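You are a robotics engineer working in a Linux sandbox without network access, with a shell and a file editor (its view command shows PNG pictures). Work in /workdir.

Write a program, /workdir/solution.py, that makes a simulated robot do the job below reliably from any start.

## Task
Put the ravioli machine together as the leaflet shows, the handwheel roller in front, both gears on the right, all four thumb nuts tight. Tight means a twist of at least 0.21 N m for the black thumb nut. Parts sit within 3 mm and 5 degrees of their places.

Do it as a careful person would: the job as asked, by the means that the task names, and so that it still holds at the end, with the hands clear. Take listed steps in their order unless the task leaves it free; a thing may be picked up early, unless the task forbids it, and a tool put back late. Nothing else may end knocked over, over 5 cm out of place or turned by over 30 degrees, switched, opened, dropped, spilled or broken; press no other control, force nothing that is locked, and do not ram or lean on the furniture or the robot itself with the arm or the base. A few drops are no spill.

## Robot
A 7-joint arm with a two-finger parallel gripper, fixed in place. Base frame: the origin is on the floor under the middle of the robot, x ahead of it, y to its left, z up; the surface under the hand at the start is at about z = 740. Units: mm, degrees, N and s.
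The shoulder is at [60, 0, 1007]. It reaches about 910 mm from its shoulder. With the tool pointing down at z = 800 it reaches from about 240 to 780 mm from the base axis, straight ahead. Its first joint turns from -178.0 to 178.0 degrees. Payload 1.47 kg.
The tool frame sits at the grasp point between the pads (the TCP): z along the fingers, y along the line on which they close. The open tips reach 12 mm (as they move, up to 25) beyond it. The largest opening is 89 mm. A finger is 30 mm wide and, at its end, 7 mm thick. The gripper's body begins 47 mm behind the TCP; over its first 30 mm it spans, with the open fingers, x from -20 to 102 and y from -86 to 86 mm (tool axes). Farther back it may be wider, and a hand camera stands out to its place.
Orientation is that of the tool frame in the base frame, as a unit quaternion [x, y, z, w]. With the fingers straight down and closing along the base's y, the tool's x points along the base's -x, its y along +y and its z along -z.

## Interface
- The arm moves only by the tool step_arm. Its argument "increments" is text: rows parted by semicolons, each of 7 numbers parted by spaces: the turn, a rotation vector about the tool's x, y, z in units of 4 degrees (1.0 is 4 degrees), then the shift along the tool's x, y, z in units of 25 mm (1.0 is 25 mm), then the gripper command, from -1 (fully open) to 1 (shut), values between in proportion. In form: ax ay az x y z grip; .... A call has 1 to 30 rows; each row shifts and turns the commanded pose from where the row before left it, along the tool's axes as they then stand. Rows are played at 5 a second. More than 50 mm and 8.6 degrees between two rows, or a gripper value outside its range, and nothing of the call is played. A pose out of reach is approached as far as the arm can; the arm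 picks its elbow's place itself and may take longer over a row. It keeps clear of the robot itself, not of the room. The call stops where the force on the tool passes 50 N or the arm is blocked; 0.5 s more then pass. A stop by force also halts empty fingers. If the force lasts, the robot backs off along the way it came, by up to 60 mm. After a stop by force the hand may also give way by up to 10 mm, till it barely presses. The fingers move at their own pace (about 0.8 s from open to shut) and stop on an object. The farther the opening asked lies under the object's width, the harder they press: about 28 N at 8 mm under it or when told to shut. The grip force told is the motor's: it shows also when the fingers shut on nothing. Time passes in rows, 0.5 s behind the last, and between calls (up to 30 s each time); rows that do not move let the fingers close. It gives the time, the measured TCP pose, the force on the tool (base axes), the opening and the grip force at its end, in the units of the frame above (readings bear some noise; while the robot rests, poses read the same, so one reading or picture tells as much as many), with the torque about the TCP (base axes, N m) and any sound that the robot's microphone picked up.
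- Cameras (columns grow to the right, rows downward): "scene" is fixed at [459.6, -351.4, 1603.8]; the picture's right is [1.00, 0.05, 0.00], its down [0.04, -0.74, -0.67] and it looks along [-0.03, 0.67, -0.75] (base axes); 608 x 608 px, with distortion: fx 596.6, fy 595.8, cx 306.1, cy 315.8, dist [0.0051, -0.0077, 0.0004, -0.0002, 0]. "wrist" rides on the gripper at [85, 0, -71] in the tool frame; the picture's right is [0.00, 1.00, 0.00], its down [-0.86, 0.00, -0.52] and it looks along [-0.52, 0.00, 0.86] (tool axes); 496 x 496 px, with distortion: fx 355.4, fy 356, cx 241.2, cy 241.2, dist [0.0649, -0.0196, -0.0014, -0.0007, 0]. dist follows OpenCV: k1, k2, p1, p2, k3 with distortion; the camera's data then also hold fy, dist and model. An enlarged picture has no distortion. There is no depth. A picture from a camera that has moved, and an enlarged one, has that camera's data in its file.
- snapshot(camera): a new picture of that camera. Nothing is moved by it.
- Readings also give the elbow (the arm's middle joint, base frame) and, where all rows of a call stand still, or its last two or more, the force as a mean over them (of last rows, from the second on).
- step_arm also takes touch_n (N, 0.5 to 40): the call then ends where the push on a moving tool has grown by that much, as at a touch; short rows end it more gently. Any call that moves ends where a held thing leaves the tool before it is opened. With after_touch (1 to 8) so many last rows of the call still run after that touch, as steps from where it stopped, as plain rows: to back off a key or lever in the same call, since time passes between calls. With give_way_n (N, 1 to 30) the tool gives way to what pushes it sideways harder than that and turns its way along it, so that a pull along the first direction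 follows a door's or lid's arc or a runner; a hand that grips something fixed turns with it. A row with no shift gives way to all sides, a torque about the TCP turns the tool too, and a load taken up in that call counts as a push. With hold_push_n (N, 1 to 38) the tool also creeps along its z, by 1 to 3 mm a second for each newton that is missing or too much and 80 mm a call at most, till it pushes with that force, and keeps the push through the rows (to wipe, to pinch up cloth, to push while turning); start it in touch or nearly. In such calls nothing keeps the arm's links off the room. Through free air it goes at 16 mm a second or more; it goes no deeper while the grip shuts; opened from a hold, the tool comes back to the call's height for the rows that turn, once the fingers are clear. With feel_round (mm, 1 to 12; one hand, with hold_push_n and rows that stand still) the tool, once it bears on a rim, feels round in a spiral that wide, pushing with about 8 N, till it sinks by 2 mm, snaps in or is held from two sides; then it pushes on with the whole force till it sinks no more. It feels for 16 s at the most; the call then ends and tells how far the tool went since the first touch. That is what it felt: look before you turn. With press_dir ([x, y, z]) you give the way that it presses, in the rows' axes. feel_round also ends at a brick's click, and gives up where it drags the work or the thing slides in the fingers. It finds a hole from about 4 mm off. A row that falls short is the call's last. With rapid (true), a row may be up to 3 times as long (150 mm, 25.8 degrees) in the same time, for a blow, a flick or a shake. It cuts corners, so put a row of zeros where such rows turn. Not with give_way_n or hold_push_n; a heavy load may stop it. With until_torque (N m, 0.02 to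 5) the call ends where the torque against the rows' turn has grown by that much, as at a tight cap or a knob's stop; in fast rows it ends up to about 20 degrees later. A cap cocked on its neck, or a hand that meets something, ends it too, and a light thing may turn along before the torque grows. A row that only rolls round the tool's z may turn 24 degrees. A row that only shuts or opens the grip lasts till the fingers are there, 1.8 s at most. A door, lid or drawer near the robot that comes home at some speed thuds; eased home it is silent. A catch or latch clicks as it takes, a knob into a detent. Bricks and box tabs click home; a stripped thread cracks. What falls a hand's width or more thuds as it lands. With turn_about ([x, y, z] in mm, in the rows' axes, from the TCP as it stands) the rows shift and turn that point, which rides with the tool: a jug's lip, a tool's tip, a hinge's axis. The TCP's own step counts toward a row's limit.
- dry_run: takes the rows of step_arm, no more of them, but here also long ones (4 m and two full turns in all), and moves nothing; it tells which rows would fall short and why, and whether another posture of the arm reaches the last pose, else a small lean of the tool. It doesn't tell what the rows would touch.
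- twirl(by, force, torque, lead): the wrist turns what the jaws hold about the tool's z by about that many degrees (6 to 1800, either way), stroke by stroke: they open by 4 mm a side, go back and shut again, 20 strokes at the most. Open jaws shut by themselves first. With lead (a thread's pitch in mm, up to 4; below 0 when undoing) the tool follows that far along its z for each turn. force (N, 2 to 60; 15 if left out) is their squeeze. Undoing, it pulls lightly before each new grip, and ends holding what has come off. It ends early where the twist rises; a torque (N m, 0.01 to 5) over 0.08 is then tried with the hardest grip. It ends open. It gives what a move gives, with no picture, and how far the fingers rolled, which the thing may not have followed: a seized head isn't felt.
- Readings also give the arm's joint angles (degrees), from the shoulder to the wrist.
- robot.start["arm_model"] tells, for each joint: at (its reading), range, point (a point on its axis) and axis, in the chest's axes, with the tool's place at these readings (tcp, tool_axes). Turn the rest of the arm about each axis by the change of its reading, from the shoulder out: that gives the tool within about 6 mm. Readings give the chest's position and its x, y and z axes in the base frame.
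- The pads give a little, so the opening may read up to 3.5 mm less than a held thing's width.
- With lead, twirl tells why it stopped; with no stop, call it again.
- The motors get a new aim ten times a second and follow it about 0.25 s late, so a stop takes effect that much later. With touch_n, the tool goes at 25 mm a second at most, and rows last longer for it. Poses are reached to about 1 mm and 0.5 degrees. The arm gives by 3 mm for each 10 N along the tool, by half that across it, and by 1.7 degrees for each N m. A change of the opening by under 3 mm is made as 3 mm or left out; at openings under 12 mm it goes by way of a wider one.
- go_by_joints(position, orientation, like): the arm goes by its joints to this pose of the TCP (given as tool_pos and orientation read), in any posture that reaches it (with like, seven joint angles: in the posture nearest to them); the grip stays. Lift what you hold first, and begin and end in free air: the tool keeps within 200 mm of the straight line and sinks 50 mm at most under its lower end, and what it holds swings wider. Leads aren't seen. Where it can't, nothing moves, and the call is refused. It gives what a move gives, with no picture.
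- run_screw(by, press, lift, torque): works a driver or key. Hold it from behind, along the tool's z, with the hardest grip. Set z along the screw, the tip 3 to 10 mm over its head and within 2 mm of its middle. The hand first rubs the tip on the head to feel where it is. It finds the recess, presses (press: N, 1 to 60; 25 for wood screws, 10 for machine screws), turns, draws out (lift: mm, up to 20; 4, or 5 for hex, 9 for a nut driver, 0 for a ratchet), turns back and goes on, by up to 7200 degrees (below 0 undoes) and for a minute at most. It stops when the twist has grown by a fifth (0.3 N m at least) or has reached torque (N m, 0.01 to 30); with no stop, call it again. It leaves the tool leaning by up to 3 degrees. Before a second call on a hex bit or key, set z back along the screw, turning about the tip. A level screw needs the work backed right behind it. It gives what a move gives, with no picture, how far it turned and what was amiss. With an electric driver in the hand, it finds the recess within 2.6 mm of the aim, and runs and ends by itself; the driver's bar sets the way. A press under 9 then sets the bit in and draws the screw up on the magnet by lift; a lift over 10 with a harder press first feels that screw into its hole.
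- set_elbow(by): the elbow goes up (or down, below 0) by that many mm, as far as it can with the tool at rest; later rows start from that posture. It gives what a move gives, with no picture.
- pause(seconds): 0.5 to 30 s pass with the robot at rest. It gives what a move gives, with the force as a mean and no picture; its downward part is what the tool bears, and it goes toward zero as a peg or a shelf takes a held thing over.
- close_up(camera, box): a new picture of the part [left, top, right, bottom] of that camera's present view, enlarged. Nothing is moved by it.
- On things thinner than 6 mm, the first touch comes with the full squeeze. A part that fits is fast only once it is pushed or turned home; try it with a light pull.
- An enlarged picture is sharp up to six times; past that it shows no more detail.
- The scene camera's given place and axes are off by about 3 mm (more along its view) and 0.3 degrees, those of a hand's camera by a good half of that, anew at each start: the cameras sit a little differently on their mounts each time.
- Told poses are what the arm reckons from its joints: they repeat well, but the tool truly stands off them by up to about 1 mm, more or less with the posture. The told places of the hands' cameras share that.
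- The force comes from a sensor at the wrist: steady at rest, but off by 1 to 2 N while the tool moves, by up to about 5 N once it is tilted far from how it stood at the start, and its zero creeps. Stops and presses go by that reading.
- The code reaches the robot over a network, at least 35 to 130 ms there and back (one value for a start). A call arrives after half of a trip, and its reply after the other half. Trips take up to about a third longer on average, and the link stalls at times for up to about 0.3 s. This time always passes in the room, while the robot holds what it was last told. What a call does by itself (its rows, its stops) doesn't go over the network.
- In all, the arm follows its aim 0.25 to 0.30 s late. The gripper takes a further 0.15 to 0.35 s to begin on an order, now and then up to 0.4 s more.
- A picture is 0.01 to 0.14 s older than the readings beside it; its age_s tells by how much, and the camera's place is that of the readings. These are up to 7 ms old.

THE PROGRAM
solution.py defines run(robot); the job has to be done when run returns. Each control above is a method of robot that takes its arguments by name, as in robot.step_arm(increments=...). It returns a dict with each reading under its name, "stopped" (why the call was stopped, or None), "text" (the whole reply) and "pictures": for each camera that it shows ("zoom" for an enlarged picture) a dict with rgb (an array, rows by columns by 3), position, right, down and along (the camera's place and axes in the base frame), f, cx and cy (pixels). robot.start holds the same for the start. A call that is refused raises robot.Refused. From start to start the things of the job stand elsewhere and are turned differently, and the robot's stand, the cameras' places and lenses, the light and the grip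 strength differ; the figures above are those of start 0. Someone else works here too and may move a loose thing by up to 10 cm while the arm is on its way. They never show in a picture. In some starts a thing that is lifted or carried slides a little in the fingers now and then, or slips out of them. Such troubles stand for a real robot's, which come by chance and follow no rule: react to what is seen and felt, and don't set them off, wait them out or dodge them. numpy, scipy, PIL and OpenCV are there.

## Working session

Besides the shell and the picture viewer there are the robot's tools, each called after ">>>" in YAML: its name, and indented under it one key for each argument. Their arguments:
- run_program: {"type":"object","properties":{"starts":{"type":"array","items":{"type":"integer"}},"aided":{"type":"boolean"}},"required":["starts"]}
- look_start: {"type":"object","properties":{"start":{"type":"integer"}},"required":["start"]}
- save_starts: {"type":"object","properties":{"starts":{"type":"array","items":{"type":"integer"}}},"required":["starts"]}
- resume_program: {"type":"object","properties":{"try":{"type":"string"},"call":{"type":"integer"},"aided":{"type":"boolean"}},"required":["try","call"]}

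Start 0 reads:
time_s: 0.0
tool_pos: [394.4, 192.5, 1077.3]
orientation: [0.0, 1.0, 0.0, -0.001]
wrist_force: [0.0, 0.0, 0.0]
torque: [0.0, 0.0, 0.0]
opening: 89.0
gripper_force: 0.0
joint angles: [66.7, -21.3, -30.1, 116.8, -10.5, 82.0, -140.2]
elbow: [59.0, -68.9, 1296.2]
chest position: [-0.1, 0.1, 1007.0]
chest axes: [[1.0, 0.0002, 0.0], [-0.0002, 1.0, 0.0], [0.0, 0.0, 1.0]]
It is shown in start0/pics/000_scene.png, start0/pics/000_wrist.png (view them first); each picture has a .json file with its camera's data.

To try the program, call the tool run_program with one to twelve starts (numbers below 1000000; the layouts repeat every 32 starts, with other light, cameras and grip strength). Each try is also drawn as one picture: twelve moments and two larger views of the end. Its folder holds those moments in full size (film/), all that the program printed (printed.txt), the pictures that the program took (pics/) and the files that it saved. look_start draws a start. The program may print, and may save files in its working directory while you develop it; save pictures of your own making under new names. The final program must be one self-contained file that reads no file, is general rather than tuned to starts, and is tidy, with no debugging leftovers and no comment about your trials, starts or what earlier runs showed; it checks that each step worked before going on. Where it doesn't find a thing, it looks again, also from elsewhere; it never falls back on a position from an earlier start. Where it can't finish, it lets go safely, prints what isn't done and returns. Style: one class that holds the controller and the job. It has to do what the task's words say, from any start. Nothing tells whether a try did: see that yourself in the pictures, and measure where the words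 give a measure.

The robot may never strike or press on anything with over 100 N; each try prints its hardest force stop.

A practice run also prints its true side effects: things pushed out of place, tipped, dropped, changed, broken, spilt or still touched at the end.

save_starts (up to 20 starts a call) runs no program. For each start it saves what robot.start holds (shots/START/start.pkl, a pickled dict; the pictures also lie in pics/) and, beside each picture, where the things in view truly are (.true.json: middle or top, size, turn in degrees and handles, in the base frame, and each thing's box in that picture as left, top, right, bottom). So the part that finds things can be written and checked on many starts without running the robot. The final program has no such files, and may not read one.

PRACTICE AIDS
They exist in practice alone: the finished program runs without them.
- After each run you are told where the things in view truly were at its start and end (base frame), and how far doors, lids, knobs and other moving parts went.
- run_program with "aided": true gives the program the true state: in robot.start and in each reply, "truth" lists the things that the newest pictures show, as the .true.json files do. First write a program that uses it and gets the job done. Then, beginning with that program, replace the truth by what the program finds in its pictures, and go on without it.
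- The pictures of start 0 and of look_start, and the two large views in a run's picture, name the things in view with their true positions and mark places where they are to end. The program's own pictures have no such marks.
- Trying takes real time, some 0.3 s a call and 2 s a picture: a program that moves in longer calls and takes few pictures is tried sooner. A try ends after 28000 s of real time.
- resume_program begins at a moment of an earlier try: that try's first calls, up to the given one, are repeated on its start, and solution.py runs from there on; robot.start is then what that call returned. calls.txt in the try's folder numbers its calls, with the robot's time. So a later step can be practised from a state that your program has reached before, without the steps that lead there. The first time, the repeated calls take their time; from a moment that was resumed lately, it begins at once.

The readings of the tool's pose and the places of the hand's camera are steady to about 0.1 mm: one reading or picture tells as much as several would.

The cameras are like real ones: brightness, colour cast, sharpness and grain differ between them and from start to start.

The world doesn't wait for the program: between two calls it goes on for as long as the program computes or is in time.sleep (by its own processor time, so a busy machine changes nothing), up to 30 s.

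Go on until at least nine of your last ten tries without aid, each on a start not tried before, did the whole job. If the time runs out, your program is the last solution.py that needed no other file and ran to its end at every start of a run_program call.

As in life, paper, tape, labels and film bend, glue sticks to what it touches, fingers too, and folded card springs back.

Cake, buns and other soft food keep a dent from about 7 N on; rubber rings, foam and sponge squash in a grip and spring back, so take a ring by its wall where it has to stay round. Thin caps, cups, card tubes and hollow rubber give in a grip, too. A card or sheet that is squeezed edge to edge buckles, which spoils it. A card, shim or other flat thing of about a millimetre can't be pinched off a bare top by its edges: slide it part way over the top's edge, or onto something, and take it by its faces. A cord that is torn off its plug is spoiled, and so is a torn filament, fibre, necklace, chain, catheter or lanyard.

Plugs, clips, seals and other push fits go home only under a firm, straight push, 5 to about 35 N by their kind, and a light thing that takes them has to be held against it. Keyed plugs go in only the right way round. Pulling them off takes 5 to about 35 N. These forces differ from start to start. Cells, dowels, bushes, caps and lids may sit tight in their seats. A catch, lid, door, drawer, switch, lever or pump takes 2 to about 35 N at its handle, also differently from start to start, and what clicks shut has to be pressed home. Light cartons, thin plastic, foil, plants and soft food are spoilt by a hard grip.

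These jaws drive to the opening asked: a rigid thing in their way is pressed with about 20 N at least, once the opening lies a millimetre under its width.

```bash
cd /workdir && ls -laR . | head -50 && cat start0/pics/*.json
```

```text
.:
total 16
drwxr-xr-x  4 agent agent 4096 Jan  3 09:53 .
drwxr-xr-x 22 root  root  4096 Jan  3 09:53 ..
drwxr-xr-x  2 agent agent 4096 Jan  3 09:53 pics
drwxr-xr-x  3 agent agent 4096 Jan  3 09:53 start0

./pics:
total 8
drwxr-xr-x 2 agent agent 4096 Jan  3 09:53 .
drwxr-xr-x 4 agent agent 4096 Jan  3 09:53 ..

./start0:
total 12
drwxr-xr-x 3 agent agent 4096 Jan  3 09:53 .
drwxr-xr-x 4 agent agent 4096 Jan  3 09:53 ..
drwxr-xr-x 2 agent agent 4096 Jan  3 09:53 pics

./start0/pics:
total 1004
drwxr-xr-x 2 agent agent   4096 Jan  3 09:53 .
drwxr-xr-x 3 agent agent   4096 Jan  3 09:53 ..
-rw-r--r-- 1 agent agent    275 Jan  1  1970 000_scene.json
-rw-r--r-- 1 agent agent 645713 Jan  1  1970 000_scene.png
-rw-r--r-- 1 agent agent    275 Jan  1  1970 000_wrist.json
-rw-r--r-- 1 agent agent 361394 Jan  1  1970 000_wrist.png
{"position": [459.6, -351.4, 1603.8], "right": [0.9987, 0.0505, 0.0], "down": [0.0376, -0.7444, -0.6667], "along": [-0.0336, 0.6659, -0.7453], "f": 596.6, "cx": 306.1, "cy": 315.8, "fy": 595.8, "dist": [0.0051, -0.0077, 0.0004, -0.0002, 0], "model": "radial", "age_s": 0.129}{"position": [308.8, 191.5, 1149.0], "right": [0.0024, 1.0, -0.0003], "down": [0.8564, -0.0019, 0.5161], "along": [0.5161, -0.0015, -0.8565], "f": 355.4, "cx": 241.2, "cy": 241.2, "fy": 356.0, "dist": [0.0649, -0.0196, -0.0014, -0.0007, 0], "model": "radial", "age_s": 0.118}
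```

View /workdir/start0/pics/000_scene.png

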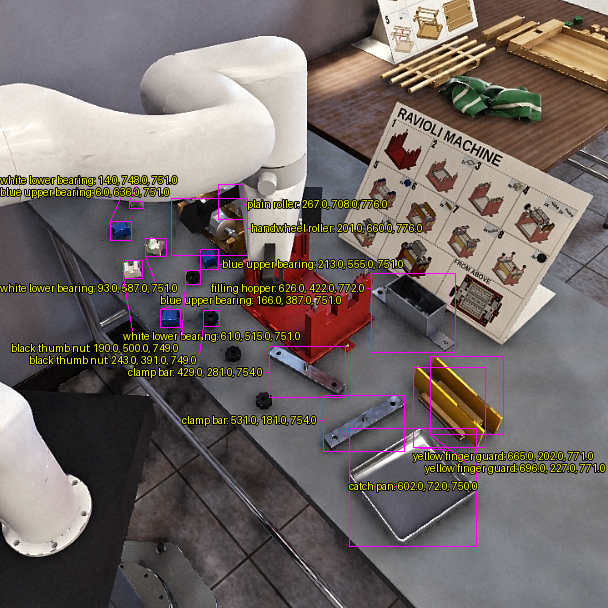

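View /workdir/start0/pics/000_wrist.png

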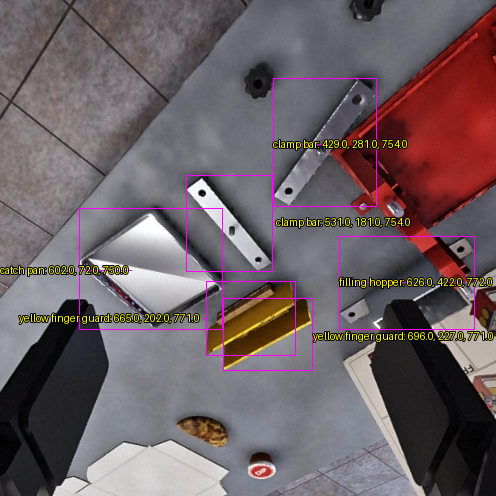

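>>> save_starts:
  starts: [0,1,2,3,4,5,6,7,8,9,10,11,12,13,14,15]

```text
shots/0: start.pkl, pics/000_scene.true.json, pics/000_wrist.true.json
shots/1: start.pkl, pics/000_scene.true.json, pics/000_wrist.true.json
shots/2: start.pkl, pics/000_scene.true.json, pics/000_wrist.true.json
shots/3: start.pkl, pics/000_scene.true.json, pics/000_wrist.true.json
shots/4: start.pkl, pics/000_scene.true.json, pics/000_wrist.true.json
shots/5: start.pkl, pics/000_scene.true.json, pics/000_wrist.true.json
shots/6: start.pkl, pics/000_scene.true.json, pics/000_wrist.true.json
shots/7: start.pkl, pics/000_scene.true.json, pics/000_wrist.true.json
shots/8: start.pkl, pics/000_scene.true.json, pics/000_wrist.true.json
shots/9: start.pkl, pics/000_scene.true.json, pics/000_wrist.true.json
shots/10: start.pkl, pics/000_scene.true.json, pics/000_wrist.true.json
shots/11: start.pkl, pics/000_scene.true.json, pics/000_wrist.true.json
shots/12: start.pkl, pics/000_scene.true.json, pics/000_wrist.true.json
shots/13: start.pkl, pics/000_scene.true.json, pics/000_wrist.true.json
shots/14: start.pkl, pics/000_scene.true.json, pics/000_wrist.true.json
shots/15: start.pkl, pics/000_scene.true.json, pics/000_wrist.true.json
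```

```bash
cd /workdir && nproc && free -g && python3 -c "import cv2, scipy, numpy, PIL, sys; print(cv2.__version__, scipy.__version__, numpy.__version__, PIL.__version__, sys.version)"; pip list 2>/dev/null | head -50
```

```text
2
               total        used        free      shared  buff/cache   available
Mem:               3           0           3           0           0           3
Swap:              0           0           0
4.12.0 1.16.1 2.3.5 12.3.0 3.13.15 (main, Aug  5 2026, 12:25:43) [GCC 15.3.0]
```

```bash
cd /workdir && ls -R shots/0 && cat shots/0/pics/000_scene.true.json && echo && cat shots/0/pics/000_wrist.true.json && python3 -c "
import pickle
s=pickle.load(open('shots/0/start.pkl','rb'))
for k,v in s.items():
    if k=='pictures':
        for c,p in v.items(): print(c,{a:(b if a!='rgb' else b.shape) for a,b in p.items()})
    else: print(k,':',v)
"
```

```text
shots/0:
pics
start.pkl

shots/0/pics:
000_scene.json
000_scene.png
000_scene.true.json
000_wrist.json
000_wrist.png
000_wrist.true.json
{"time_s": 0.0, "things": [{"name": "white lower bearing", "centre": [93.0, 587.0, 751.0], "size": [25.0, 33.0, 22.0], "yaw": -107.0, "tilt": 0, "foot_top_z": [740.0, 762.0], "box": [145, 238, 166, 256]}, {"name": "blue upper bearing", "centre": [166.0, 387.0, 751.0], "size": [25.0, 33.0, 22.0], "yaw": -83.0, "tilt": 0, "foot_top_z": [740.0, 762.0], "box": [160, 309, 180, 327]}, {"name": "blue upper bearing", "centre": [6.0, 636.0, 751.0], "size": [25.0, 33.0, 22.0], "yaw": -54.0, "tilt": 0, "foot_top_z": [740.0, 762.0], "box": [110, 221, 131, 240]}, {"name": "white lower bearing", "centre": [14.0, 748.0, 751.0], "size": [25.0, 33.0, 22.0], "yaw": 5.0, "tilt": 0, "foot_top_z": [740.0, 762.0], "box": [129, 201, 143, 208]}, {"name": "blue upper bearing",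 "centre": [213.0, 555.0, 751.0], "size": [25.0, 33.0, 22.0], "yaw": 25.0, "tilt": 0, "foot_top_z": [740.0, 762.0], "box": [200, 249, 218, 269]}, {"name": "white lower bearing", "centre": [61.0, 515.0, 751.0], "size": [25.0, 33.0, 22.0], "yaw": 107.0, "tilt": 0, "foot_top_z": [740.0, 762.0], "box": [123, 260, 142, 278]}, {"name": "handwheel roller", "centre": [201.0, 660.0, 776.0], "size": [242.0, 52.0, 52.0], "yaw": -44.0, "tilt": 2, "foot_top_z": [749.0, 803.0], "box": [171, 198, 247, 255]}, {"name": "plain roller", "centre": [267.0, 708.0, 776.0], "size": [213.0, 52.0, 52.0], "yaw": -44.0, "tilt": 2, "foot_top_z": [749.0, 803.0], "box": [218, 184, 243, 219]}, {"name": "catch pan", "centre": [602.0, 72.0, 750.0], "size": [130.0, 150.0, 20.0], "yaw": -54.0, "tilt": 0, "foot_top_z": [740.0, 760.0], "box": [349, 428, 476, 546]}, {"name": "yellow finger guard", "centre": [665.0, 202.0, 771.0], "size": [152.0, 4.0, 50.0], "yaw": -52.0, "tilt": 0, "foot_top_z": [746.0, 796.0], "box": [413, 367, 485, 447]}, {"name": "clamp bar", "centre": [429.0, 281.0, 754.0], "size": [24.0, 150.0, 28.0], "yaw": 58.0, "tilt": 0, "foot_top_z": [740.0, 768.0], "box": [269, 346, 345, 397]}, {"name": "yellow finger guard", "centre": [696.0, 227.0, 771.0], "size": [152.0, 4.0, 50.0], "yaw": -52.0, "tilt": 0, "foot_top_z": [746.0, 796.0], "box": [430, 356, 503, 434]}, {"name": "clamp bar", "centre": [531.0, 181.0, 754.0], "size": [24.0, 150.0, 28.0], "yaw": -54.0, "tilt": 0, "foot_top_z": [740.0, 768.0], "box": [323, 395, 404, 451]}, {"name": "filling hopper", "centre": [626.0, 422.0, 772.0], "size": [194.0, 56.0, 65.0], "yaw": 133.0, "tilt": 0, "foot_top_z": [740.0, 805.0], "box": [371, 273, 455, 352]}, {"name": "black thumb nut", "centre": [190.0, 500.0, 749.0], "size": [29.0, 29.0, 19.0], "yaw":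 -165.0, "tilt": 0, "foot_top_z": [740.0, 759.0], "box": [185, 270, 200, 284]}, {"name": "black thumb nut", "centre": [243.0, 391.0, 749.0], "size": [29.0, 29.0, 19.0], "yaw": -70.0, "tilt": 0, "foot_top_z": [740.0, 759.0], "box": [203, 310, 219, 326]}]}
{"time_s": 0.0, "things": [{"name": "white lower bearing", "centre": [93.0, 587.0, 751.0], "size": [25.0, 33.0, 22.0], "yaw": -107.0, "tilt": 0, "foot_top_z": [740.0, 762.0]}, {"name": "blue upper bearing", "centre": [166.0, 387.0, 751.0], "size": [25.0, 33.0, 22.0], "yaw": -83.0, "tilt": 0, "foot_top_z": [740.0, 762.0]}, {"name": "blue upper bearing", "centre": [6.0, 636.0, 751.0], "size": [25.0, 33.0, 22.0], "yaw": -54.0, "tilt": 0, "foot_top_z": [740.0, 762.0]}, {"name": "white lower bearing", "centre": [14.0, 748.0, 751.0], "size": [25.0, 33.0, 22.0], "yaw": 5.0, "tilt": 0, "foot_top_z": [740.0, 762.0]}, {"name": "blue upper bearing", "centre": [213.0, 555.0, 751.0], "size": [25.0, 33.0, 22.0], "yaw": 25.0, "tilt": 0, "foot_top_z": [740.0, 762.0]}, {"name": "white lower bearing", "centre": [61.0, 515.0, 751.0], "size": [25.0, 33.0, 22.0], "yaw": 107.0, "tilt": 0, "foot_top_z": [740.0, 762.0]}, {"name": "handwheel roller", "centre": [201.0, 660.0, 776.0], "size": [242.0, 52.0, 52.0], "yaw": -44.0, "tilt": 2, "foot_top_z": [749.0, 803.0]}, {"name": "plain roller", "centre": [267.0, 708.0, 776.0], "size": [213.0, 52.0, 52.0], "yaw": -44.0, "tilt": 2, "foot_top_z": [749.0, 803.0]}, {"name": "catch pan", "centre": [602.0, 72.0, 750.0], "size": [130.0, 150.0, 20.0], "yaw": -54.0, "tilt": 0, "foot_top_z": [740.0, 760.0], "box": [79, 208, 222, 329]}, {"name": "yellow finger guard", "centre": [665.0, 202.0, 771.0], "size": [152.0, 4.0, 50.0], "yaw": -52.0, "tilt": 0, "foot_top_z": [746.0, 796.0], "box": [206, 281, 295, 355]},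 {"name": "clamp bar", "centre": [429.0, 281.0, 754.0], "size": [24.0, 150.0, 28.0], "yaw": 58.0, "tilt": 0, "foot_top_z": [740.0, 768.0], "box": [273, 78, 376, 206]}, {"name": "yellow finger guard", "centre": [696.0, 227.0, 771.0], "size": [152.0, 4.0, 50.0], "yaw": -52.0, "tilt": 0, "foot_top_z": [746.0, 796.0], "box": [223, 298, 312, 370]}, {"name": "clamp bar", "centre": [531.0, 181.0, 754.0], "size": [24.0, 150.0, 28.0], "yaw": -54.0, "tilt": 0, "foot_top_z": [740.0, 768.0], "box": [186, 175, 272, 271]}, {"name": "filling hopper", "centre": [626.0, 422.0, 772.0], "size": [194.0, 56.0, 65.0], "yaw": 133.0, "tilt": 0, "foot_top_z": [740.0, 805.0], "box": [339, 236, 474, 329]}, {"name": "black thumb nut", "centre": [190.0, 500.0, 749.0], "size": [29.0, 29.0, 19.0], "yaw": -165.0, "tilt": 0, "foot_top_z": [740.0, 759.0]}, {"name": "black thumb nut", "centre": [243.0, 391.0, 749.0], "size": [29.0, 29.0, 19.0], "yaw": -70.0, "tilt": 0, "foot_top_z": [740.0, 759.0]}]}stopped : None
text : time_s: 0.0
tool_pos: [394.4, 192.5, 1077.3]
orientation: [0.0, 1.0, 0.0, -0.001]
wrist_force: [0.0, 0.0, 0.0]
torque: [0.0, 0.0, 0.0]
opening: 89.0
gripper_force: 0.0
joint angles: [66.7, -21.3, -30.1, 116.8, -10.5, 82.0, -140.2]
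elbow: [59.0, -68.9, 1296.2]
chest position: [-0.1, 0.1, 1007.0]
chest axes: [[1.0, 0.0002, 0.0], [-0.0002, 1.0, 0.0], [0.0, 0.0, 1.0]]
time_s : 0.0
tool_pos : [394.4, 192.5, 1077.3]
orientation : [0.0, 1.0, 0.0, -0.001]
wrist_force : [0.0, 0.0, 0.0]
torque : [0.0, 0.0, 0.0]
opening : 89.0
gripper_force : 0.0
joint angles : [66.7, -21.3, -30.1, 116.8, -10.5, 82.0, -140.2]
elbow : [59.0, -68.9, 1296.2]
chest position : [-0.1, 0.1, 1007.0]
chest axes : [[1.0, 0.0002, 0.0], [-0.0002, 1.0, 0.0], [0.0, 0.0, 1.0]]
scene {'position': array([ 459.6, -351.4, 1603.8]), 'right': array([0.9987, 0.0505, 0.    ]), 'down': array([ 0.0376, -0.7444, -0.6667]), 'along': array([-0.0336,  0.6659, -0.7453]), 'f': 596.6, 'cx': 306.1, 'cy': 315.8, 'fy': 595.8, 'dist': array([ 0.0051, -0.0077,  0.0004, -0.0002,  0.    ]), 'model': 'radial', 'age_s': 0.129, 'rgb': (608, 608, 3)}
wrist {'position': array([ 308.8,  191.5, 1149. ]), 'right': array([ 2.4e-03,  1.0e+00, -3.0e-04]), 'down': array([ 0.8564, -0.0019,  0.5161]), 'along': array([ 0.5161, -0.0015, -0.8565]), 'f': 355.4, 'cx': 241.2, 'cy': 241.2, 'fy': 356.0, 'dist': array([ 0.0649, -0.0196, -0.0014, -0.0007,  0.    ]), 'model': 'radial', 'age_s': 0.118, 'rgb': (496, 496, 3)}
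arm_model : {'at': [66.71, -21.33, -30.13, 116.83, -10.52, 82.03, -140.16], 'range': [[-175.0, 175.0], [-116.0, 118.0], [-175.0, 175.0], [-3.0, 181.0], [-175.0, 175.0], [-95.0, 178.0], [-175.0, 175.0]], 'point': [[60.0, 0.0, 0.0], [60.0, 0.0, 0.0], [17.9, -97.9, 272.9], [58.8, -69.5, 289.4], [336.6, 143.5, 317.0], [336.6, 143.5, 317.0], [394.8, 192.3, 220.0]], 'axis': [[0.0, 0.0, 1.0], [-0.9185, 0.3953, 0.0], [-0.1438, -0.3342, 0.9315], [-0.6096, 0.7714, 0.1826], [0.7606, 0.6341, -0.1396], [-0.6401, 0.7683, 0.0019], [-0.002, 0.0009, -1.0]], 'slides': [False, False, False, False, False, False, False], 'tcp': [394.5, 192.4, 70.2], 'tool_axes': [[-1.0, 0.0007, 0.002], [0.0007, 1.0, 0.0009], [-0.002, 0.0009, -1.0]]}
```

```bash
cd /workdir && mkdir -p my && python3 -c "
import pickle, numpy as np
from PIL import Image
ims=[]
for i in range(16):
    s=pickle.load(open(f'shots/{i}/start.pkl','rb'))
    ims.append(s['pictures']['scene']['rgb'])
    print(i, s['tool_pos'], s['orientation'], s['pictures']['scene']['position'], s['pictures']['scene']['along'],s['pictures']['scene']['rgb'].shape, s['pictures']['wrist']['rgb'].shape, s['pictures']['wrist']['f'])
for k in range(4):
    a=ims[4*k:4*k+4]
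    Image.fromarray(np.vstack([np.hstack(a[:2]),np.hstack(a[2:])])).save(f'my/sc{k}.png')
"
```

```text
0 [394.4, 192.5, 1077.3] [0.0, 1.0, 0.0, -0.001] [ 459.6 -351.4 1603.8] [-0.0336  0.6659 -0.7453] (608, 608, 3) (496, 496, 3) 355.4
1 [349.4, 352.9, 1052.0] [0.001, 1.0, 0.0, 0.0] [ 106.2 -669.  1549.9] [ 0.3413  0.6062 -0.7183] (608, 608, 3) (496, 496, 3) 355.4
2 [37.8, 501.4, 1084.9] [0.0, 1.0, 0.0, 0.0] [ 480.8 -302.1 1732.6] [-0.0216  0.5237 -0.8516] (608, 608, 3) (496, 496, 3) 355.4
3 [-39.3, 389.2, 1138.5] [0.001, 1.0, 0.0, 0.0] [ 558.4 -812.1 1609.3] [-0.1364  0.8163 -0.5612] (608, 608, 3) (496, 496, 3) 355.4
4 [473.3, 208.5, 1069.7] [0.0, 1.0, 0.0, 0.001] [-329.7  359.7 1680.6] [ 0.5784 -0.0248 -0.8154] (608, 608, 3) (496, 496, 3) 355.4
5 [391.7, 11.8, 1091.2] [0.0, 1.0, 0.0, 0.0] [-560.5 -514.4 1541.1] [ 0.7065  0.1853 -0.683 ] (608, 608, 3) (496, 496, 3) 355.4
6 [410.6, 341.8, 1049.3] [0.0, 1.0, 0.0, 0.0] [   4.8 -589.2 1712.1] [ 0.3948  0.4588 -0.796 ] (608, 608, 3) (496, 496, 3) 355.4
7 [394.3, 175.1, 1142.4] [0.0, 1.0, -0.001, 0.0] [-354.9  434.9 1652.2] [ 0.6164 -0.0368 -0.7865] (608, 608, 3) (496, 496, 3) 355.4
8 [147.3, 326.4, 1097.9] [0.0, 1.0, 0.0, 0.0] [ 784.6 -931.7 2212.3] [-0.1738  0.6505 -0.7393] (608, 608, 3) (496, 496, 3) 355.4
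9 [425.1, 213.6, 1093.6] [0.0, 1.0, 0.0, 0.0] [ 432.2 -908.5 1733.5] [-0.005   0.7903 -0.6126] (608, 608, 3) (496, 496, 3) 355.4
10 [256.0, 437.8, 1073.7] [-0.001, 1.0, 0.0, 0.0] [ 862.2 -272.9 1575.2] [-0.3472  0.5616 -0.7511] (608, 608, 3) (496, 496, 3) 355.4
11 [409.3, 245.0, 1132.9] [0.0, 1.0, 0.0, 0.0] [  18.1 -898.5 1958. ] [ 0.2627  0.5636 -0.7832] (608, 608, 3) (496, 496, 3) 355.4
12 [448.6, -87.7, 1089.1] [0.0, 1.0, 0.0, 0.0] [ -26.6  494.5 1676.1] [ 0.4638 -0.2938 -0.8358] (608, 608, 3) (496, 496, 3) 355.4
13 [122.2, 432.8, 1116.1] [0.0, 1.0, 0.0, 0.001] [ 503.5 -586.8 1972.6] [-0.0579  0.6035 -0.7952] (608, 608, 3) (496, 496, 3) 355.4
14 [352.3, 106.7, 1124.2] [0.0, 1.0, 0.0, 0.0] [-324.   424.3 1620.1] [ 0.637  -0.0922 -0.7654] (608, 608, 3) (496, 496, 3) 355.4
15 [283.8, 385.4, 1126.1] [0.0, 1.0, -0.001, -0.001] [  48.8 -775.4 1553.1] [ 0.3814  0.6153 -0.6898] (608, 608, 3) (496, 496, 3) 355.4
```

View /workdir/my/sc0.png

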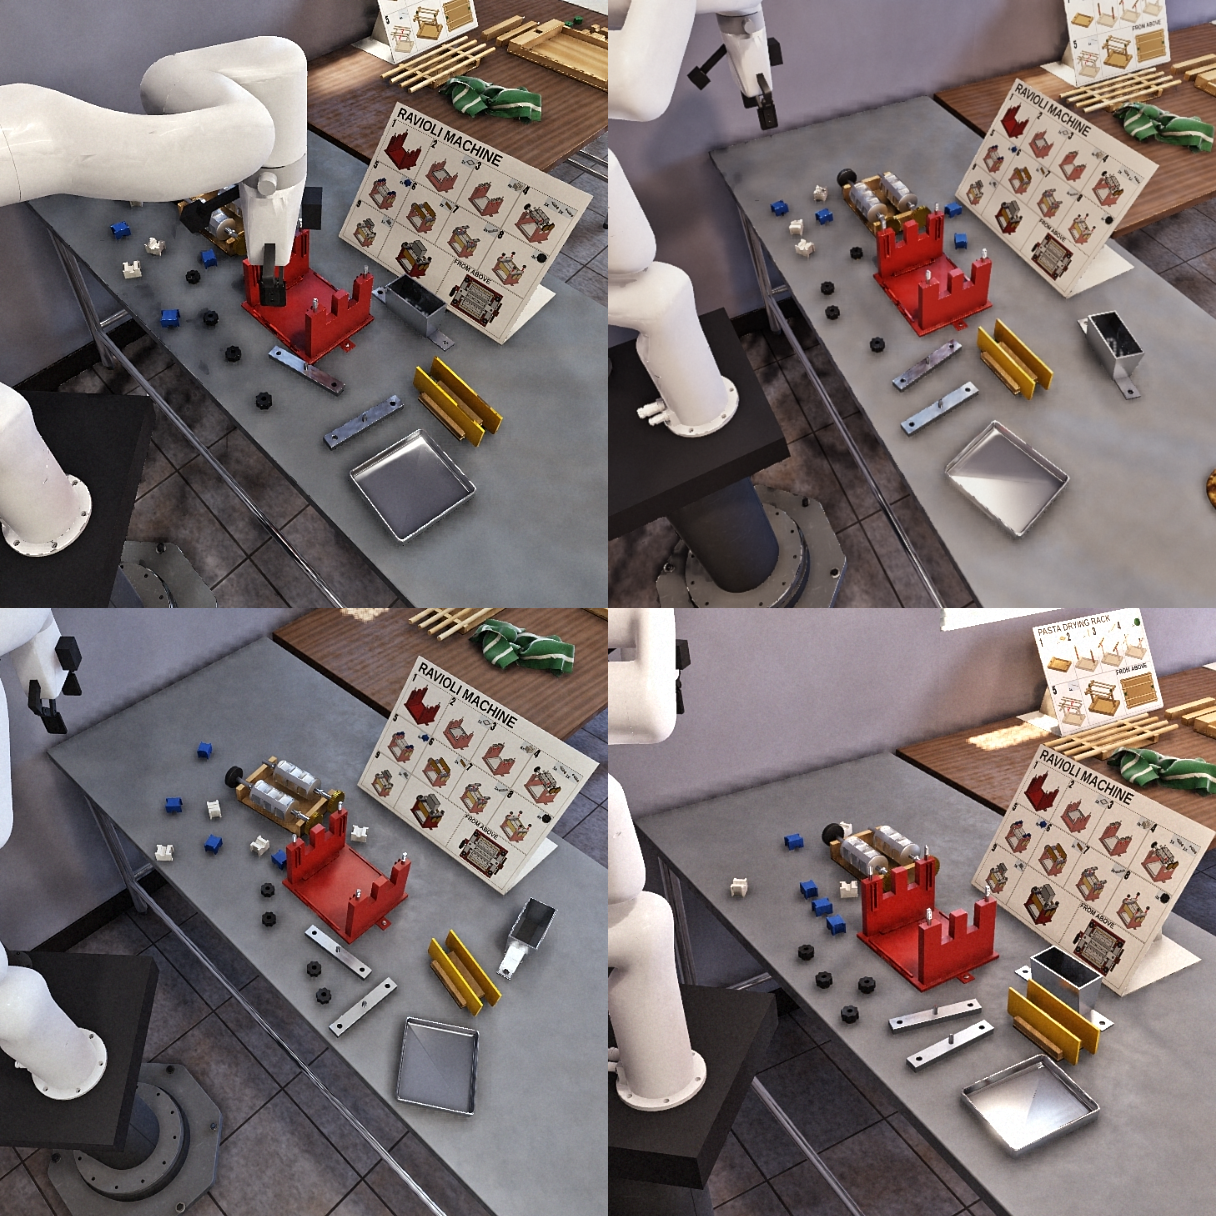

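View /workdir/my/sc1.png

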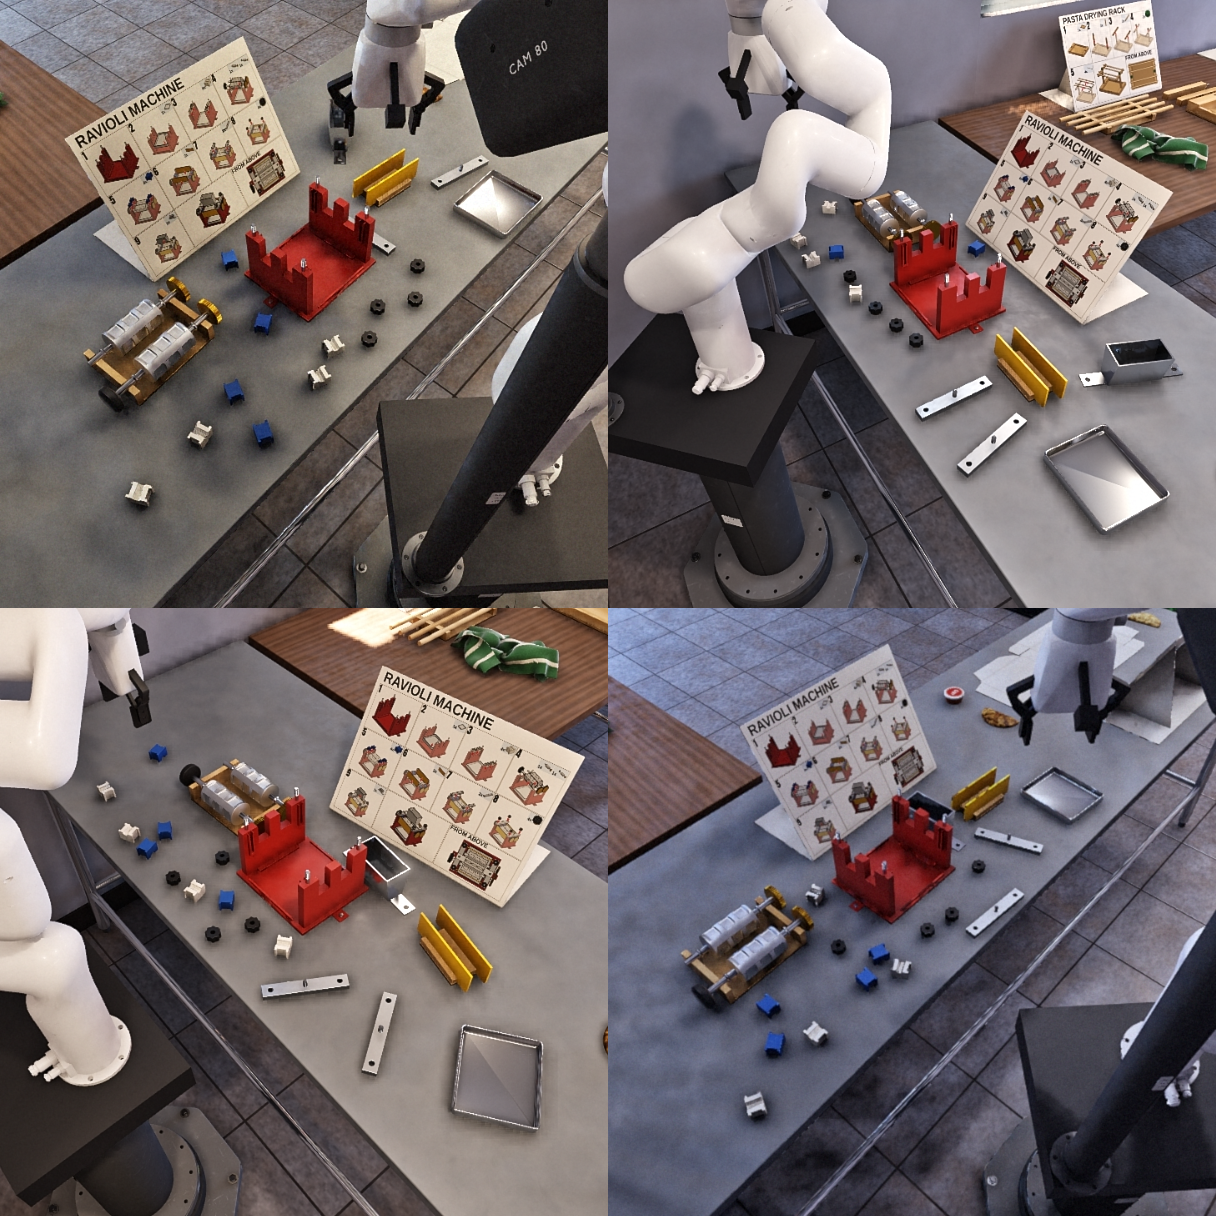

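View /workdir/my/sc2.png

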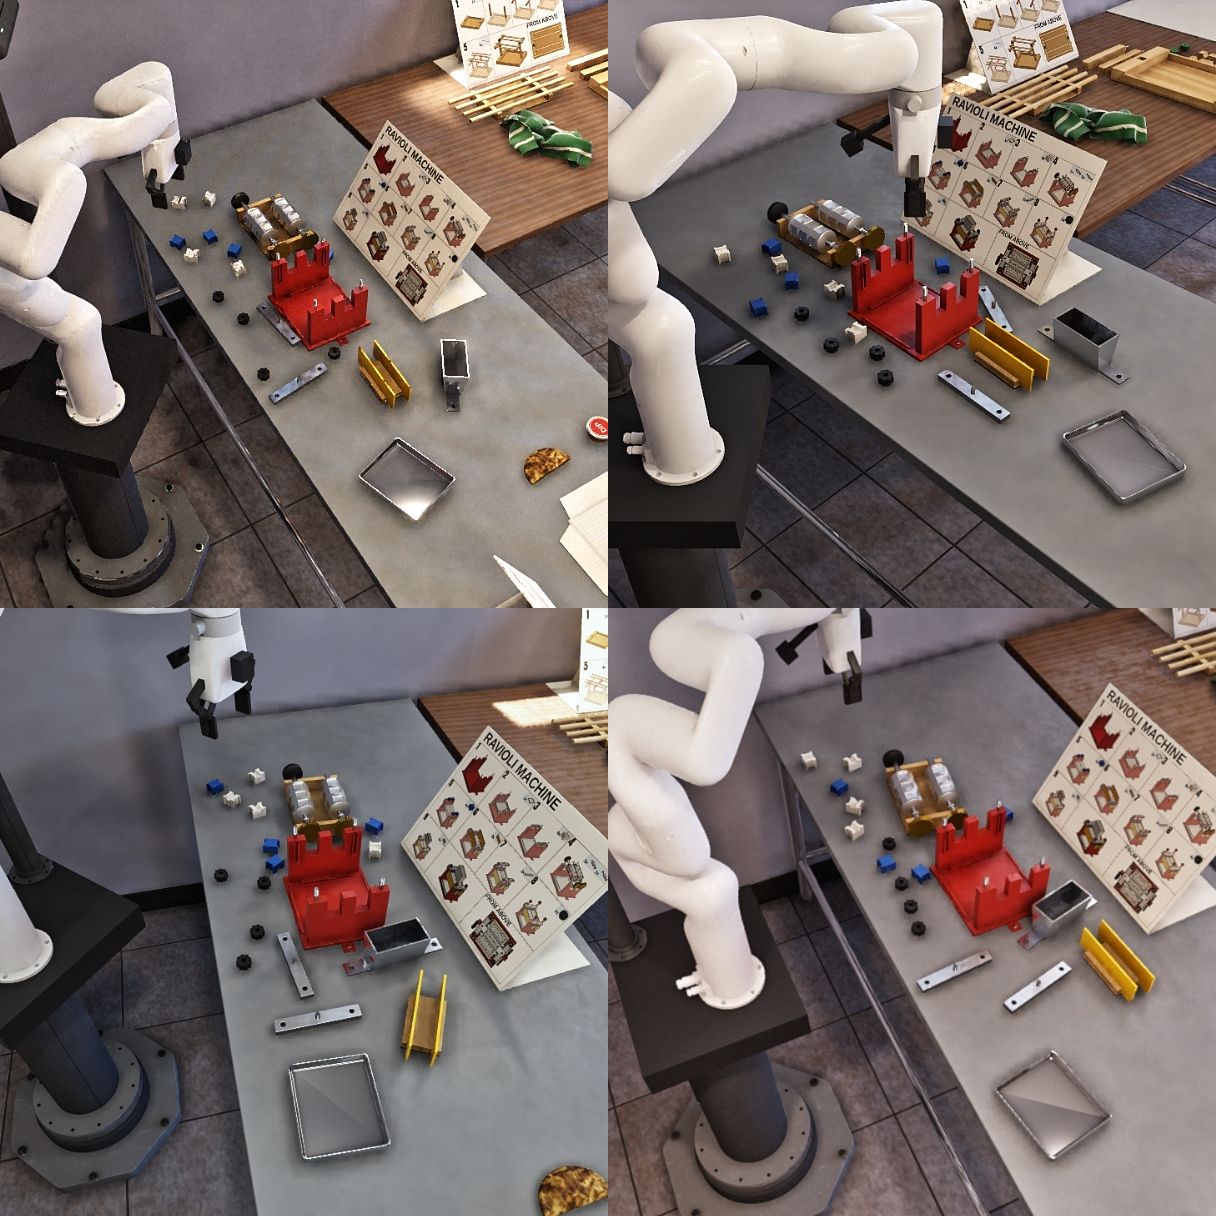

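View /workdir/my/sc3.png

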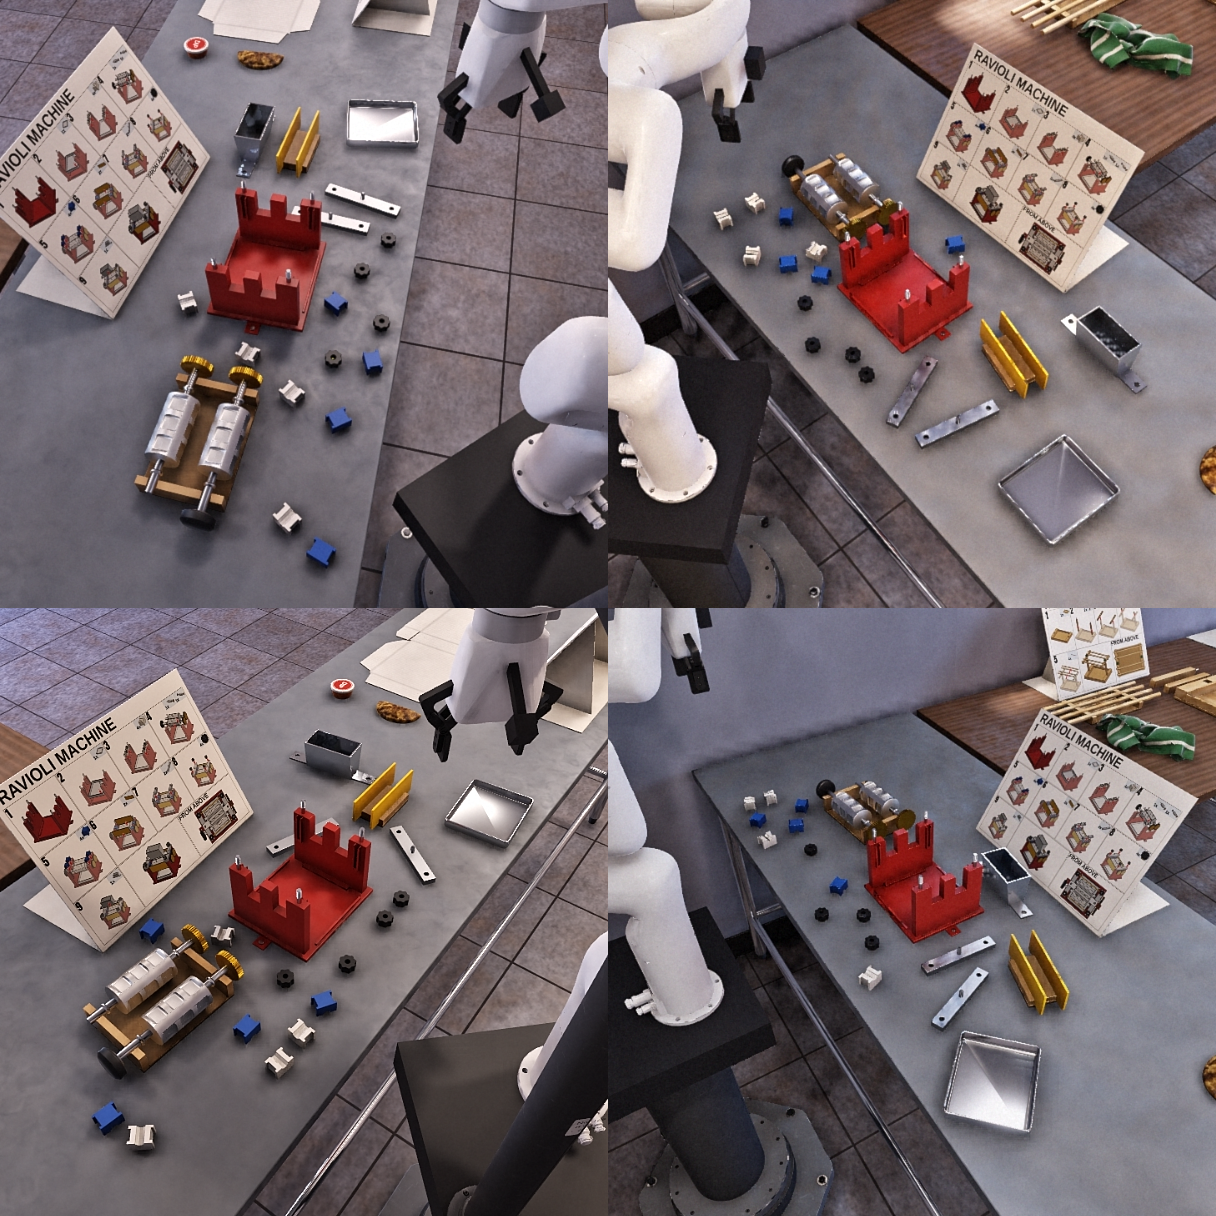

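```bash
cd /workdir && cat > solution.py <<'EOF'
import numpy as np
def run(robot):
    print(robot.start.get('truth'))
    for box in ([350,45,600,295],[355,50,455,150],[420,70,520,170],[490,100,590,200],[345,110,445,210],[410,140,510,240],[480,160,580,260],[345,150,445,250],[420,185,520,285],
                [270,190,420,340],[220,135,350,265],[150,170,260,280],[410,310,510,410],[480,280,580,380],[290,310,400,420],[380,395,500,515]):
        r=robot.close_up(camera='scene',box=box)
        p=r['pictures']['zoom']
        print({k:(v if k!='rgb' else v.shape) for k,v in p.items()})
    print(r['text'])
EOF
python3 - <<'EOF'
import json,glob
for i in range(16):
    t=json.load(open(f'/workdir/shots/{i}/pics/000_scene.true.json'))['things']
    print(i, sorted(set(x['name'] for x in t)), len(t))
EOF
```

```text
0 ['black thumb nut', 'blue upper bearing', 'catch pan', 'clamp bar', 'filling hopper', 'handwheel roller', 'plain roller', 'white lower bearing', 'yellow finger guard'] 16
1 ['blue upper bearing', 'catch pan', 'clamp bar', 'filling hopper', 'handwheel roller', 'plain roller', 'white lower bearing', 'yellow finger guard'] 16
2 ['blue upper bearing', 'catch pan', 'clamp bar', 'filling hopper', 'handwheel roller', 'plain roller', 'white lower bearing', 'yellow finger guard'] 16
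3 ['blue upper bearing', 'catch pan', 'clamp bar', 'filling hopper', 'handwheel roller', 'plain roller', 'white lower bearing', 'yellow finger guard'] 16
4 ['blue upper bearing', 'catch pan', 'clamp bar', 'filling hopper', 'handwheel roller', 'plain roller', 'white lower bearing', 'yellow finger guard'] 16
5 ['blue upper bearing', 'catch pan', 'clamp bar', 'filling hopper', 'handwheel roller', 'plain roller', 'white lower bearing', 'yellow finger guard'] 16
6 ['blue upper bearing', 'catch pan', 'clamp bar', 'filling hopper', 'handwheel roller', 'plain roller', 'white lower bearing', 'yellow finger guard'] 16
7 ['blue upper bearing', 'catch pan', 'clamp bar', 'filling hopper', 'handwheel roller', 'plain roller', 'white lower bearing', 'yellow finger guard'] 16
8 ['blue upper bearing', 'catch pan', 'clamp bar', 'filling hopper', 'handwheel roller', 'plain roller', 'white lower bearing', 'yellow finger guard'] 16
9 ['blue upper bearing', 'catch pan', 'clamp bar', 'filling hopper', 'handwheel roller', 'plain roller', 'white lower bearing', 'yellow finger guard'] 16
10 ['blue upper bearing', 'catch pan', 'clamp bar', 'filling hopper', 'handwheel roller', 'plain roller', 'white lower bearing', 'yellow finger guard'] 16
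11 ['blue upper bearing', 'catch pan', 'clamp bar', 'filling hopper', 'handwheel roller', 'plain roller', 'white lower bearing', 'yellow finger guard'] 16
12 ['blue upper bearing', 'catch pan', 'clamp bar', 'filling hopper', 'handwheel roller', 'plain roller', 'white lower bearing', 'yellow finger guard'] 16
13 ['blue upper bearing', 'catch pan', 'clamp bar', 'filling hopper', 'handwheel roller', 'plain roller', 'white lower bearing', 'yellow finger guard'] 16
14 ['blue upper bearing', 'catch pan', 'clamp bar', 'filling hopper', 'handwheel roller', 'plain roller', 'white lower bearing', 'yellow finger guard'] 16
15 ['blue upper bearing', 'catch pan', 'clamp bar', 'filling hopper', 'handwheel roller', 'plain roller', 'white lower bearing', 'yellow finger guard'] 16
```

>>> run_program:
  starts: [2]
  aided: true

```text
start 2: the program ran to its end; ended at 1 s after 16 calls; force stops 0; side effects: none; picture: runs/002_start2/film.png
truly, at the start (base frame, mm): white lower bearing middle [146.0, 460.0, 751.0], turned -90.0 degrees; blue upper bearing middle [189.0, 774.0, 751.0], turned -9.0 degrees; white lower bearing middle [236.0, 586.0, 751.0], turned -163.0 degrees; blue upper bearing middle [247.0, 487.0, 751.0], turned -19.0 degrees; white lower bearing middle [347.0, 488.0, 751.0], turned 145.0 degrees; blue upper bearing middle [395.0, 453.0, 751.0], turned -136.0 degrees; white lower bearing middle [560.0, 531.0, 751.0], turned 80.0 degrees; blue upper bearing middle [144.0, 596.0, 751.0], turned -85.0 degrees; handwheel roller middle [366.0, 600.0, 776.0], turned -35.0 degrees; plain roller middle [424.0, 657.0, 776.0], turned -35.0 degrees; catch pan middle [694.0, 23.0, 750.0], turned 171.0 degrees; yellow finger guard middle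 [731.0, 183.0, 771.0], turned -60.0 degrees; clamp bar middle [518.0, 239.0, 754.0], turned -129.0 degrees; yellow finger guard middle [765.0, 203.0, 771.0], turned -60.0 degrees; clamp bar middle [568.0, 128.0, 754.0], turned -46.0 degrees; filling hopper middle [880.0, 287.0, 772.0], turned 60.0 degrees
truly, at the end (base frame, mm): white lower bearing middle [146.0, 460.0, 751.0], turned -90.0 degrees; blue upper bearing middle [189.0, 774.0, 751.0], turned -9.0 degrees; white lower bearing middle [236.0, 586.0, 751.0], turned -163.0 degrees; blue upper bearing middle [247.0, 487.0, 751.0], turned -19.0 degrees; white lower bearing middle [347.0, 488.0, 751.0], turned 145.0 degrees; blue upper bearing middle [395.0, 453.0, 751.0], turned -136.0 degrees; white lower bearing middle [560.0, 531.0, 751.0], turned 80.0 degrees; blue upper bearing middle [144.0, 596.0, 751.0], turned -85.0 degrees; handwheel roller middle [366.0, 600.0, 776.0], turned -35.0 degrees; plain roller middle [424.0, 657.0, 776.0], turned -35.0 degrees; catch pan middle [694.0, 23.0, 750.0], turned 171.0 degrees; yellow finger guard middle [731.0, 183.0, 771.0], turned -60.0 degrees; clamp bar middle [518.0, 239.0, 754.0], turned -129.0 degrees; yellow finger guard middle [765.0, 203.0, 771.0], turned -60.0 degrees; clamp bar middle [568.0, 128.0, 754.0], turned -46.0 degrees; filling hopper middle [880.0, 287.0, 772.0], turned 60.0 degrees
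n': array([ 0.0351, -0.8509, -0.5242]), 'along': array([-0.0216,  0.5237, -0.8516]), 'f': 3543.8, 'cx': -1055.1, 'cy': 947.1, 'age_s': 0.02, 'rgb': (608, 608, 3)}
{'position': array([ 480.8, -302.1, 1732.6]), 'right': array([0.9992, 0.0412, 0.    ]), 'down': array([ 0.0351, -0.8509, -0.5242]), 'along': array([-0.0216,  0.5237, -0.8516]), 'f': 3543.8, 'cx': -236.0, 'cy': 1007.8, 'age_s': 0.033, 'rgb': (608, 608, 3)}
{'position': array([ 480.8, -302.1, 1732.6]), 'right': array([0.9992, 0.0412, 0.    ]), 'down': array([ 0.0351, -0.8509, -0.5242]), 'along': array([-0.0216,  0.5237, -0.8516]), 'f': 3543.8, 'cx': -691.1, 'cy': 795.2, 'age_s': 0.046, 'rgb': (608, 608, 3)}
{'position': array([ 480.8, -302.1, 1732.6]), 'right': array([0.9992, 0.0412, 0.    ]), 'down': array([ 0.0351, -0.8509, -0.5242]), 'along': array([-0.0216,  0.5237, -0.8516]), 'f': 2361.8, 'cx': 146.5, 'cy': 509.7, 'age_s': 0.025, 'rgb': (608, 608, 3)}
{'position': array([ 480.8, -302.1, 1732.6]), 'right': array([0.9992, 0.0412, 0.    ]), 'down': array([ 0.0351, -0.8509, -0.5242]), 'along': array([-0.0216,  0.5237, -0.8516]), 'f': 2726.5, 'cx': 402.5, 'cy': 845.5, 'age_s': 0.038, 'rgb': (608, 608, 3)}
{'position': array([ 480.8, -302.1, 1732.6]), 'right': array([0.9992, 0.0412, 0.    ]), 'down': array([ 0.0351, -0.8509, -0.5242]), 'along': array([-0.0216,  0.5237, -0.8516]), 'f': 3221.8, 'cx': 861.7, 'cy': 805.8, 'age_s': 0.028, 'rgb': (608, 608, 3)}
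{'position': array([ 480.8, -302.1, 1732.6]), 'right': array([0.9992, 0.0412, 0.    ]), 'down': array([ 0.0351, -0.8509, -0.5242]), 'along': array([-0.0216,  0.5237, -0.8516]), 'f': 3543.8, 'cx': -630.3, 'cy': 35.3, 'age_s': 0.041, 'rgb': (608, 608, 3)}
{'position': array([ 480.8, -302.1, 1732.6]), 'right': array([0.9992, 0.0412, 0.    ]), 'down': array([ 0.0351, -0.8509, -0.5242]), 'along': array([-0.0216,  0.5237, -0.8516]), 'f': 3546.7, 'cx': -1056.3, 'cy': 217.7, 'age_s': 0.021, 'rgb': (608, 608, 3)}
{'position': array([ 480.8, -302.1, 1732.6]), 'right': array([0.9992, 0.0412, 0.    ]), 'down': array([ 0.0351, -0.8509, -0.5242]), 'along': array([-0.0216,  0.5237, -0.8516]), 'f': 3221.8, 'cx': 89.2, 'cy': 32.1, 'age_s': 0.044, 'rgb': (608, 608, 3)}
{'position': array([ 480.8, -302.1, 1732.6]), 'right': array([0.9992, 0.0412, 0.    ]), 'down': array([ 0.0351, -0.8509, -0.5242]), 'along': array([-0.0216,  0.5237, -0.8516]), 'f': 2955.6, 'cx': -373.9, 'cy': -401.2, 'age_s': 0.033, 'rgb': (608, 608, 3)}
5.06 times; it has an f, cx and cy of its own
```

```bash
cd /workdir && ls runs/002_start2 runs/002_start2/* | head -80; head -c 1500 runs/002_start2/printed.txt; cat runs/002_start2/calls.txt | head -5
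```

```text
runs/002_start2/calls.txt
runs/002_start2/film.png
runs/002_start2/printed.txt
runs/002_start2/solution.py

runs/002_start2:
calls.txt
film
film.png
pics
printed.txt
solution.py

runs/002_start2/film:
00_0s.png
01_0s.png
02_0s.png
03_0s.png
04_0s.png
05_0s.png
06_1s.png
07_1s.png
08_1s.png
09_1s.png
10_1s.png
11_1s.png

runs/002_start2/pics:
000_scene.json
000_scene.png
000_wrist.json
000_wrist.png
001_zoom.json
001_zoom.png
002_zoom.json
002_zoom.png
003_zoom.json
003_zoom.png
004_zoom.json
004_zoom.png
005_zoom.json
005_zoom.png
006_zoom.json
006_zoom.png
007_zoom.json
007_zoom.png
008_zoom.json
008_zoom.png
009_zoom.json
009_zoom.png
010_zoom.json
010_zoom.png
011_zoom.json
011_zoom.png
012_zoom.json
012_zoom.png
013_zoom.json
013_zoom.png
014_zoom.json
014_zoom.png
015_zoom.json
015_zoom.png
016_zoom.json
016_zoom.png
[{'name': 'white lower bearing', 'centre': [146.0, 460.0, 751.0], 'size': [25.0, 33.0, 22.0], 'yaw': -90.0, 'tilt': 0, 'foot_top_z': [740.0, 762.0]}, {'name': 'blue upper bearing', 'centre': [189.0, 774.0, 751.0], 'size': [25.0, 33.0, 22.0], 'yaw': -9.0, 'tilt': 0, 'foot_top_z': [740.0, 762.0]}, {'name': 'white lower bearing', 'centre': [236.0, 586.0, 751.0], 'size': [25.0, 33.0, 22.0], 'yaw': -163.0, 'tilt': 0, 'foot_top_z': [740.0, 762.0]}, {'name': 'blue upper bearing', 'centre': [247.0, 487.0, 751.0], 'size': [25.0, 33.0, 22.0], 'yaw': -19.0, 'tilt': 0, 'foot_top_z': [740.0, 762.0]}, {'name': 'white lower bearing', 'centre': [347.0, 488.0, 751.0], 'size': [25.0, 33.0, 22.0], 'yaw': 145.0, 'tilt': 0, 'foot_top_z': [740.0, 762.0]}, {'name': 'blue upper bearing', 'centre': [395.0, 453.0, 751.0], 'size': [25.0, 33.0, 22.0], 'yaw': -136.0, 'tilt': 0, 'foot_top_z': [740.0, 762.0]}, {'name': 'white lower bearing', 'centre': [560.0, 531.0, 751.0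], 'size': [25.0, 33.0, 22.0], 'yaw': 80.0, 'tilt': 0, 'foot_top_z': [740.0, 762.0]}, {'name': 'blue upper bearing', 'centre': [144.0, 596.0, 751.0], 'size': [25.0, 33.0, 22.0], 'yaw': -85.0, 'tilt': 0, 'foot_top_z': [740.0, 762.0]}, {'name': 'handwheel roller', 'centre': [366.0, 600.0, 776.0], 'size': [242.0, 52.0, 52.0], 'yaw': -35.0, 'tilt': 2, 'foot_top_z': [749.0, 803.0]}, {'name': 'plain roller', 'centre': [424.0, 657.0, 776.0], 'size': [213.0, 52.0, 52.0], 'yaw': -35.0, 'tilt': 2, 'foot_top_z': [749.0, 803.0]}, {'name': 'catch pan',1 0.1 s close_up
2 0.1 s close_up
3 0.2 s close_up
4 0.3 s close_up
5 0.4 s close_up
```

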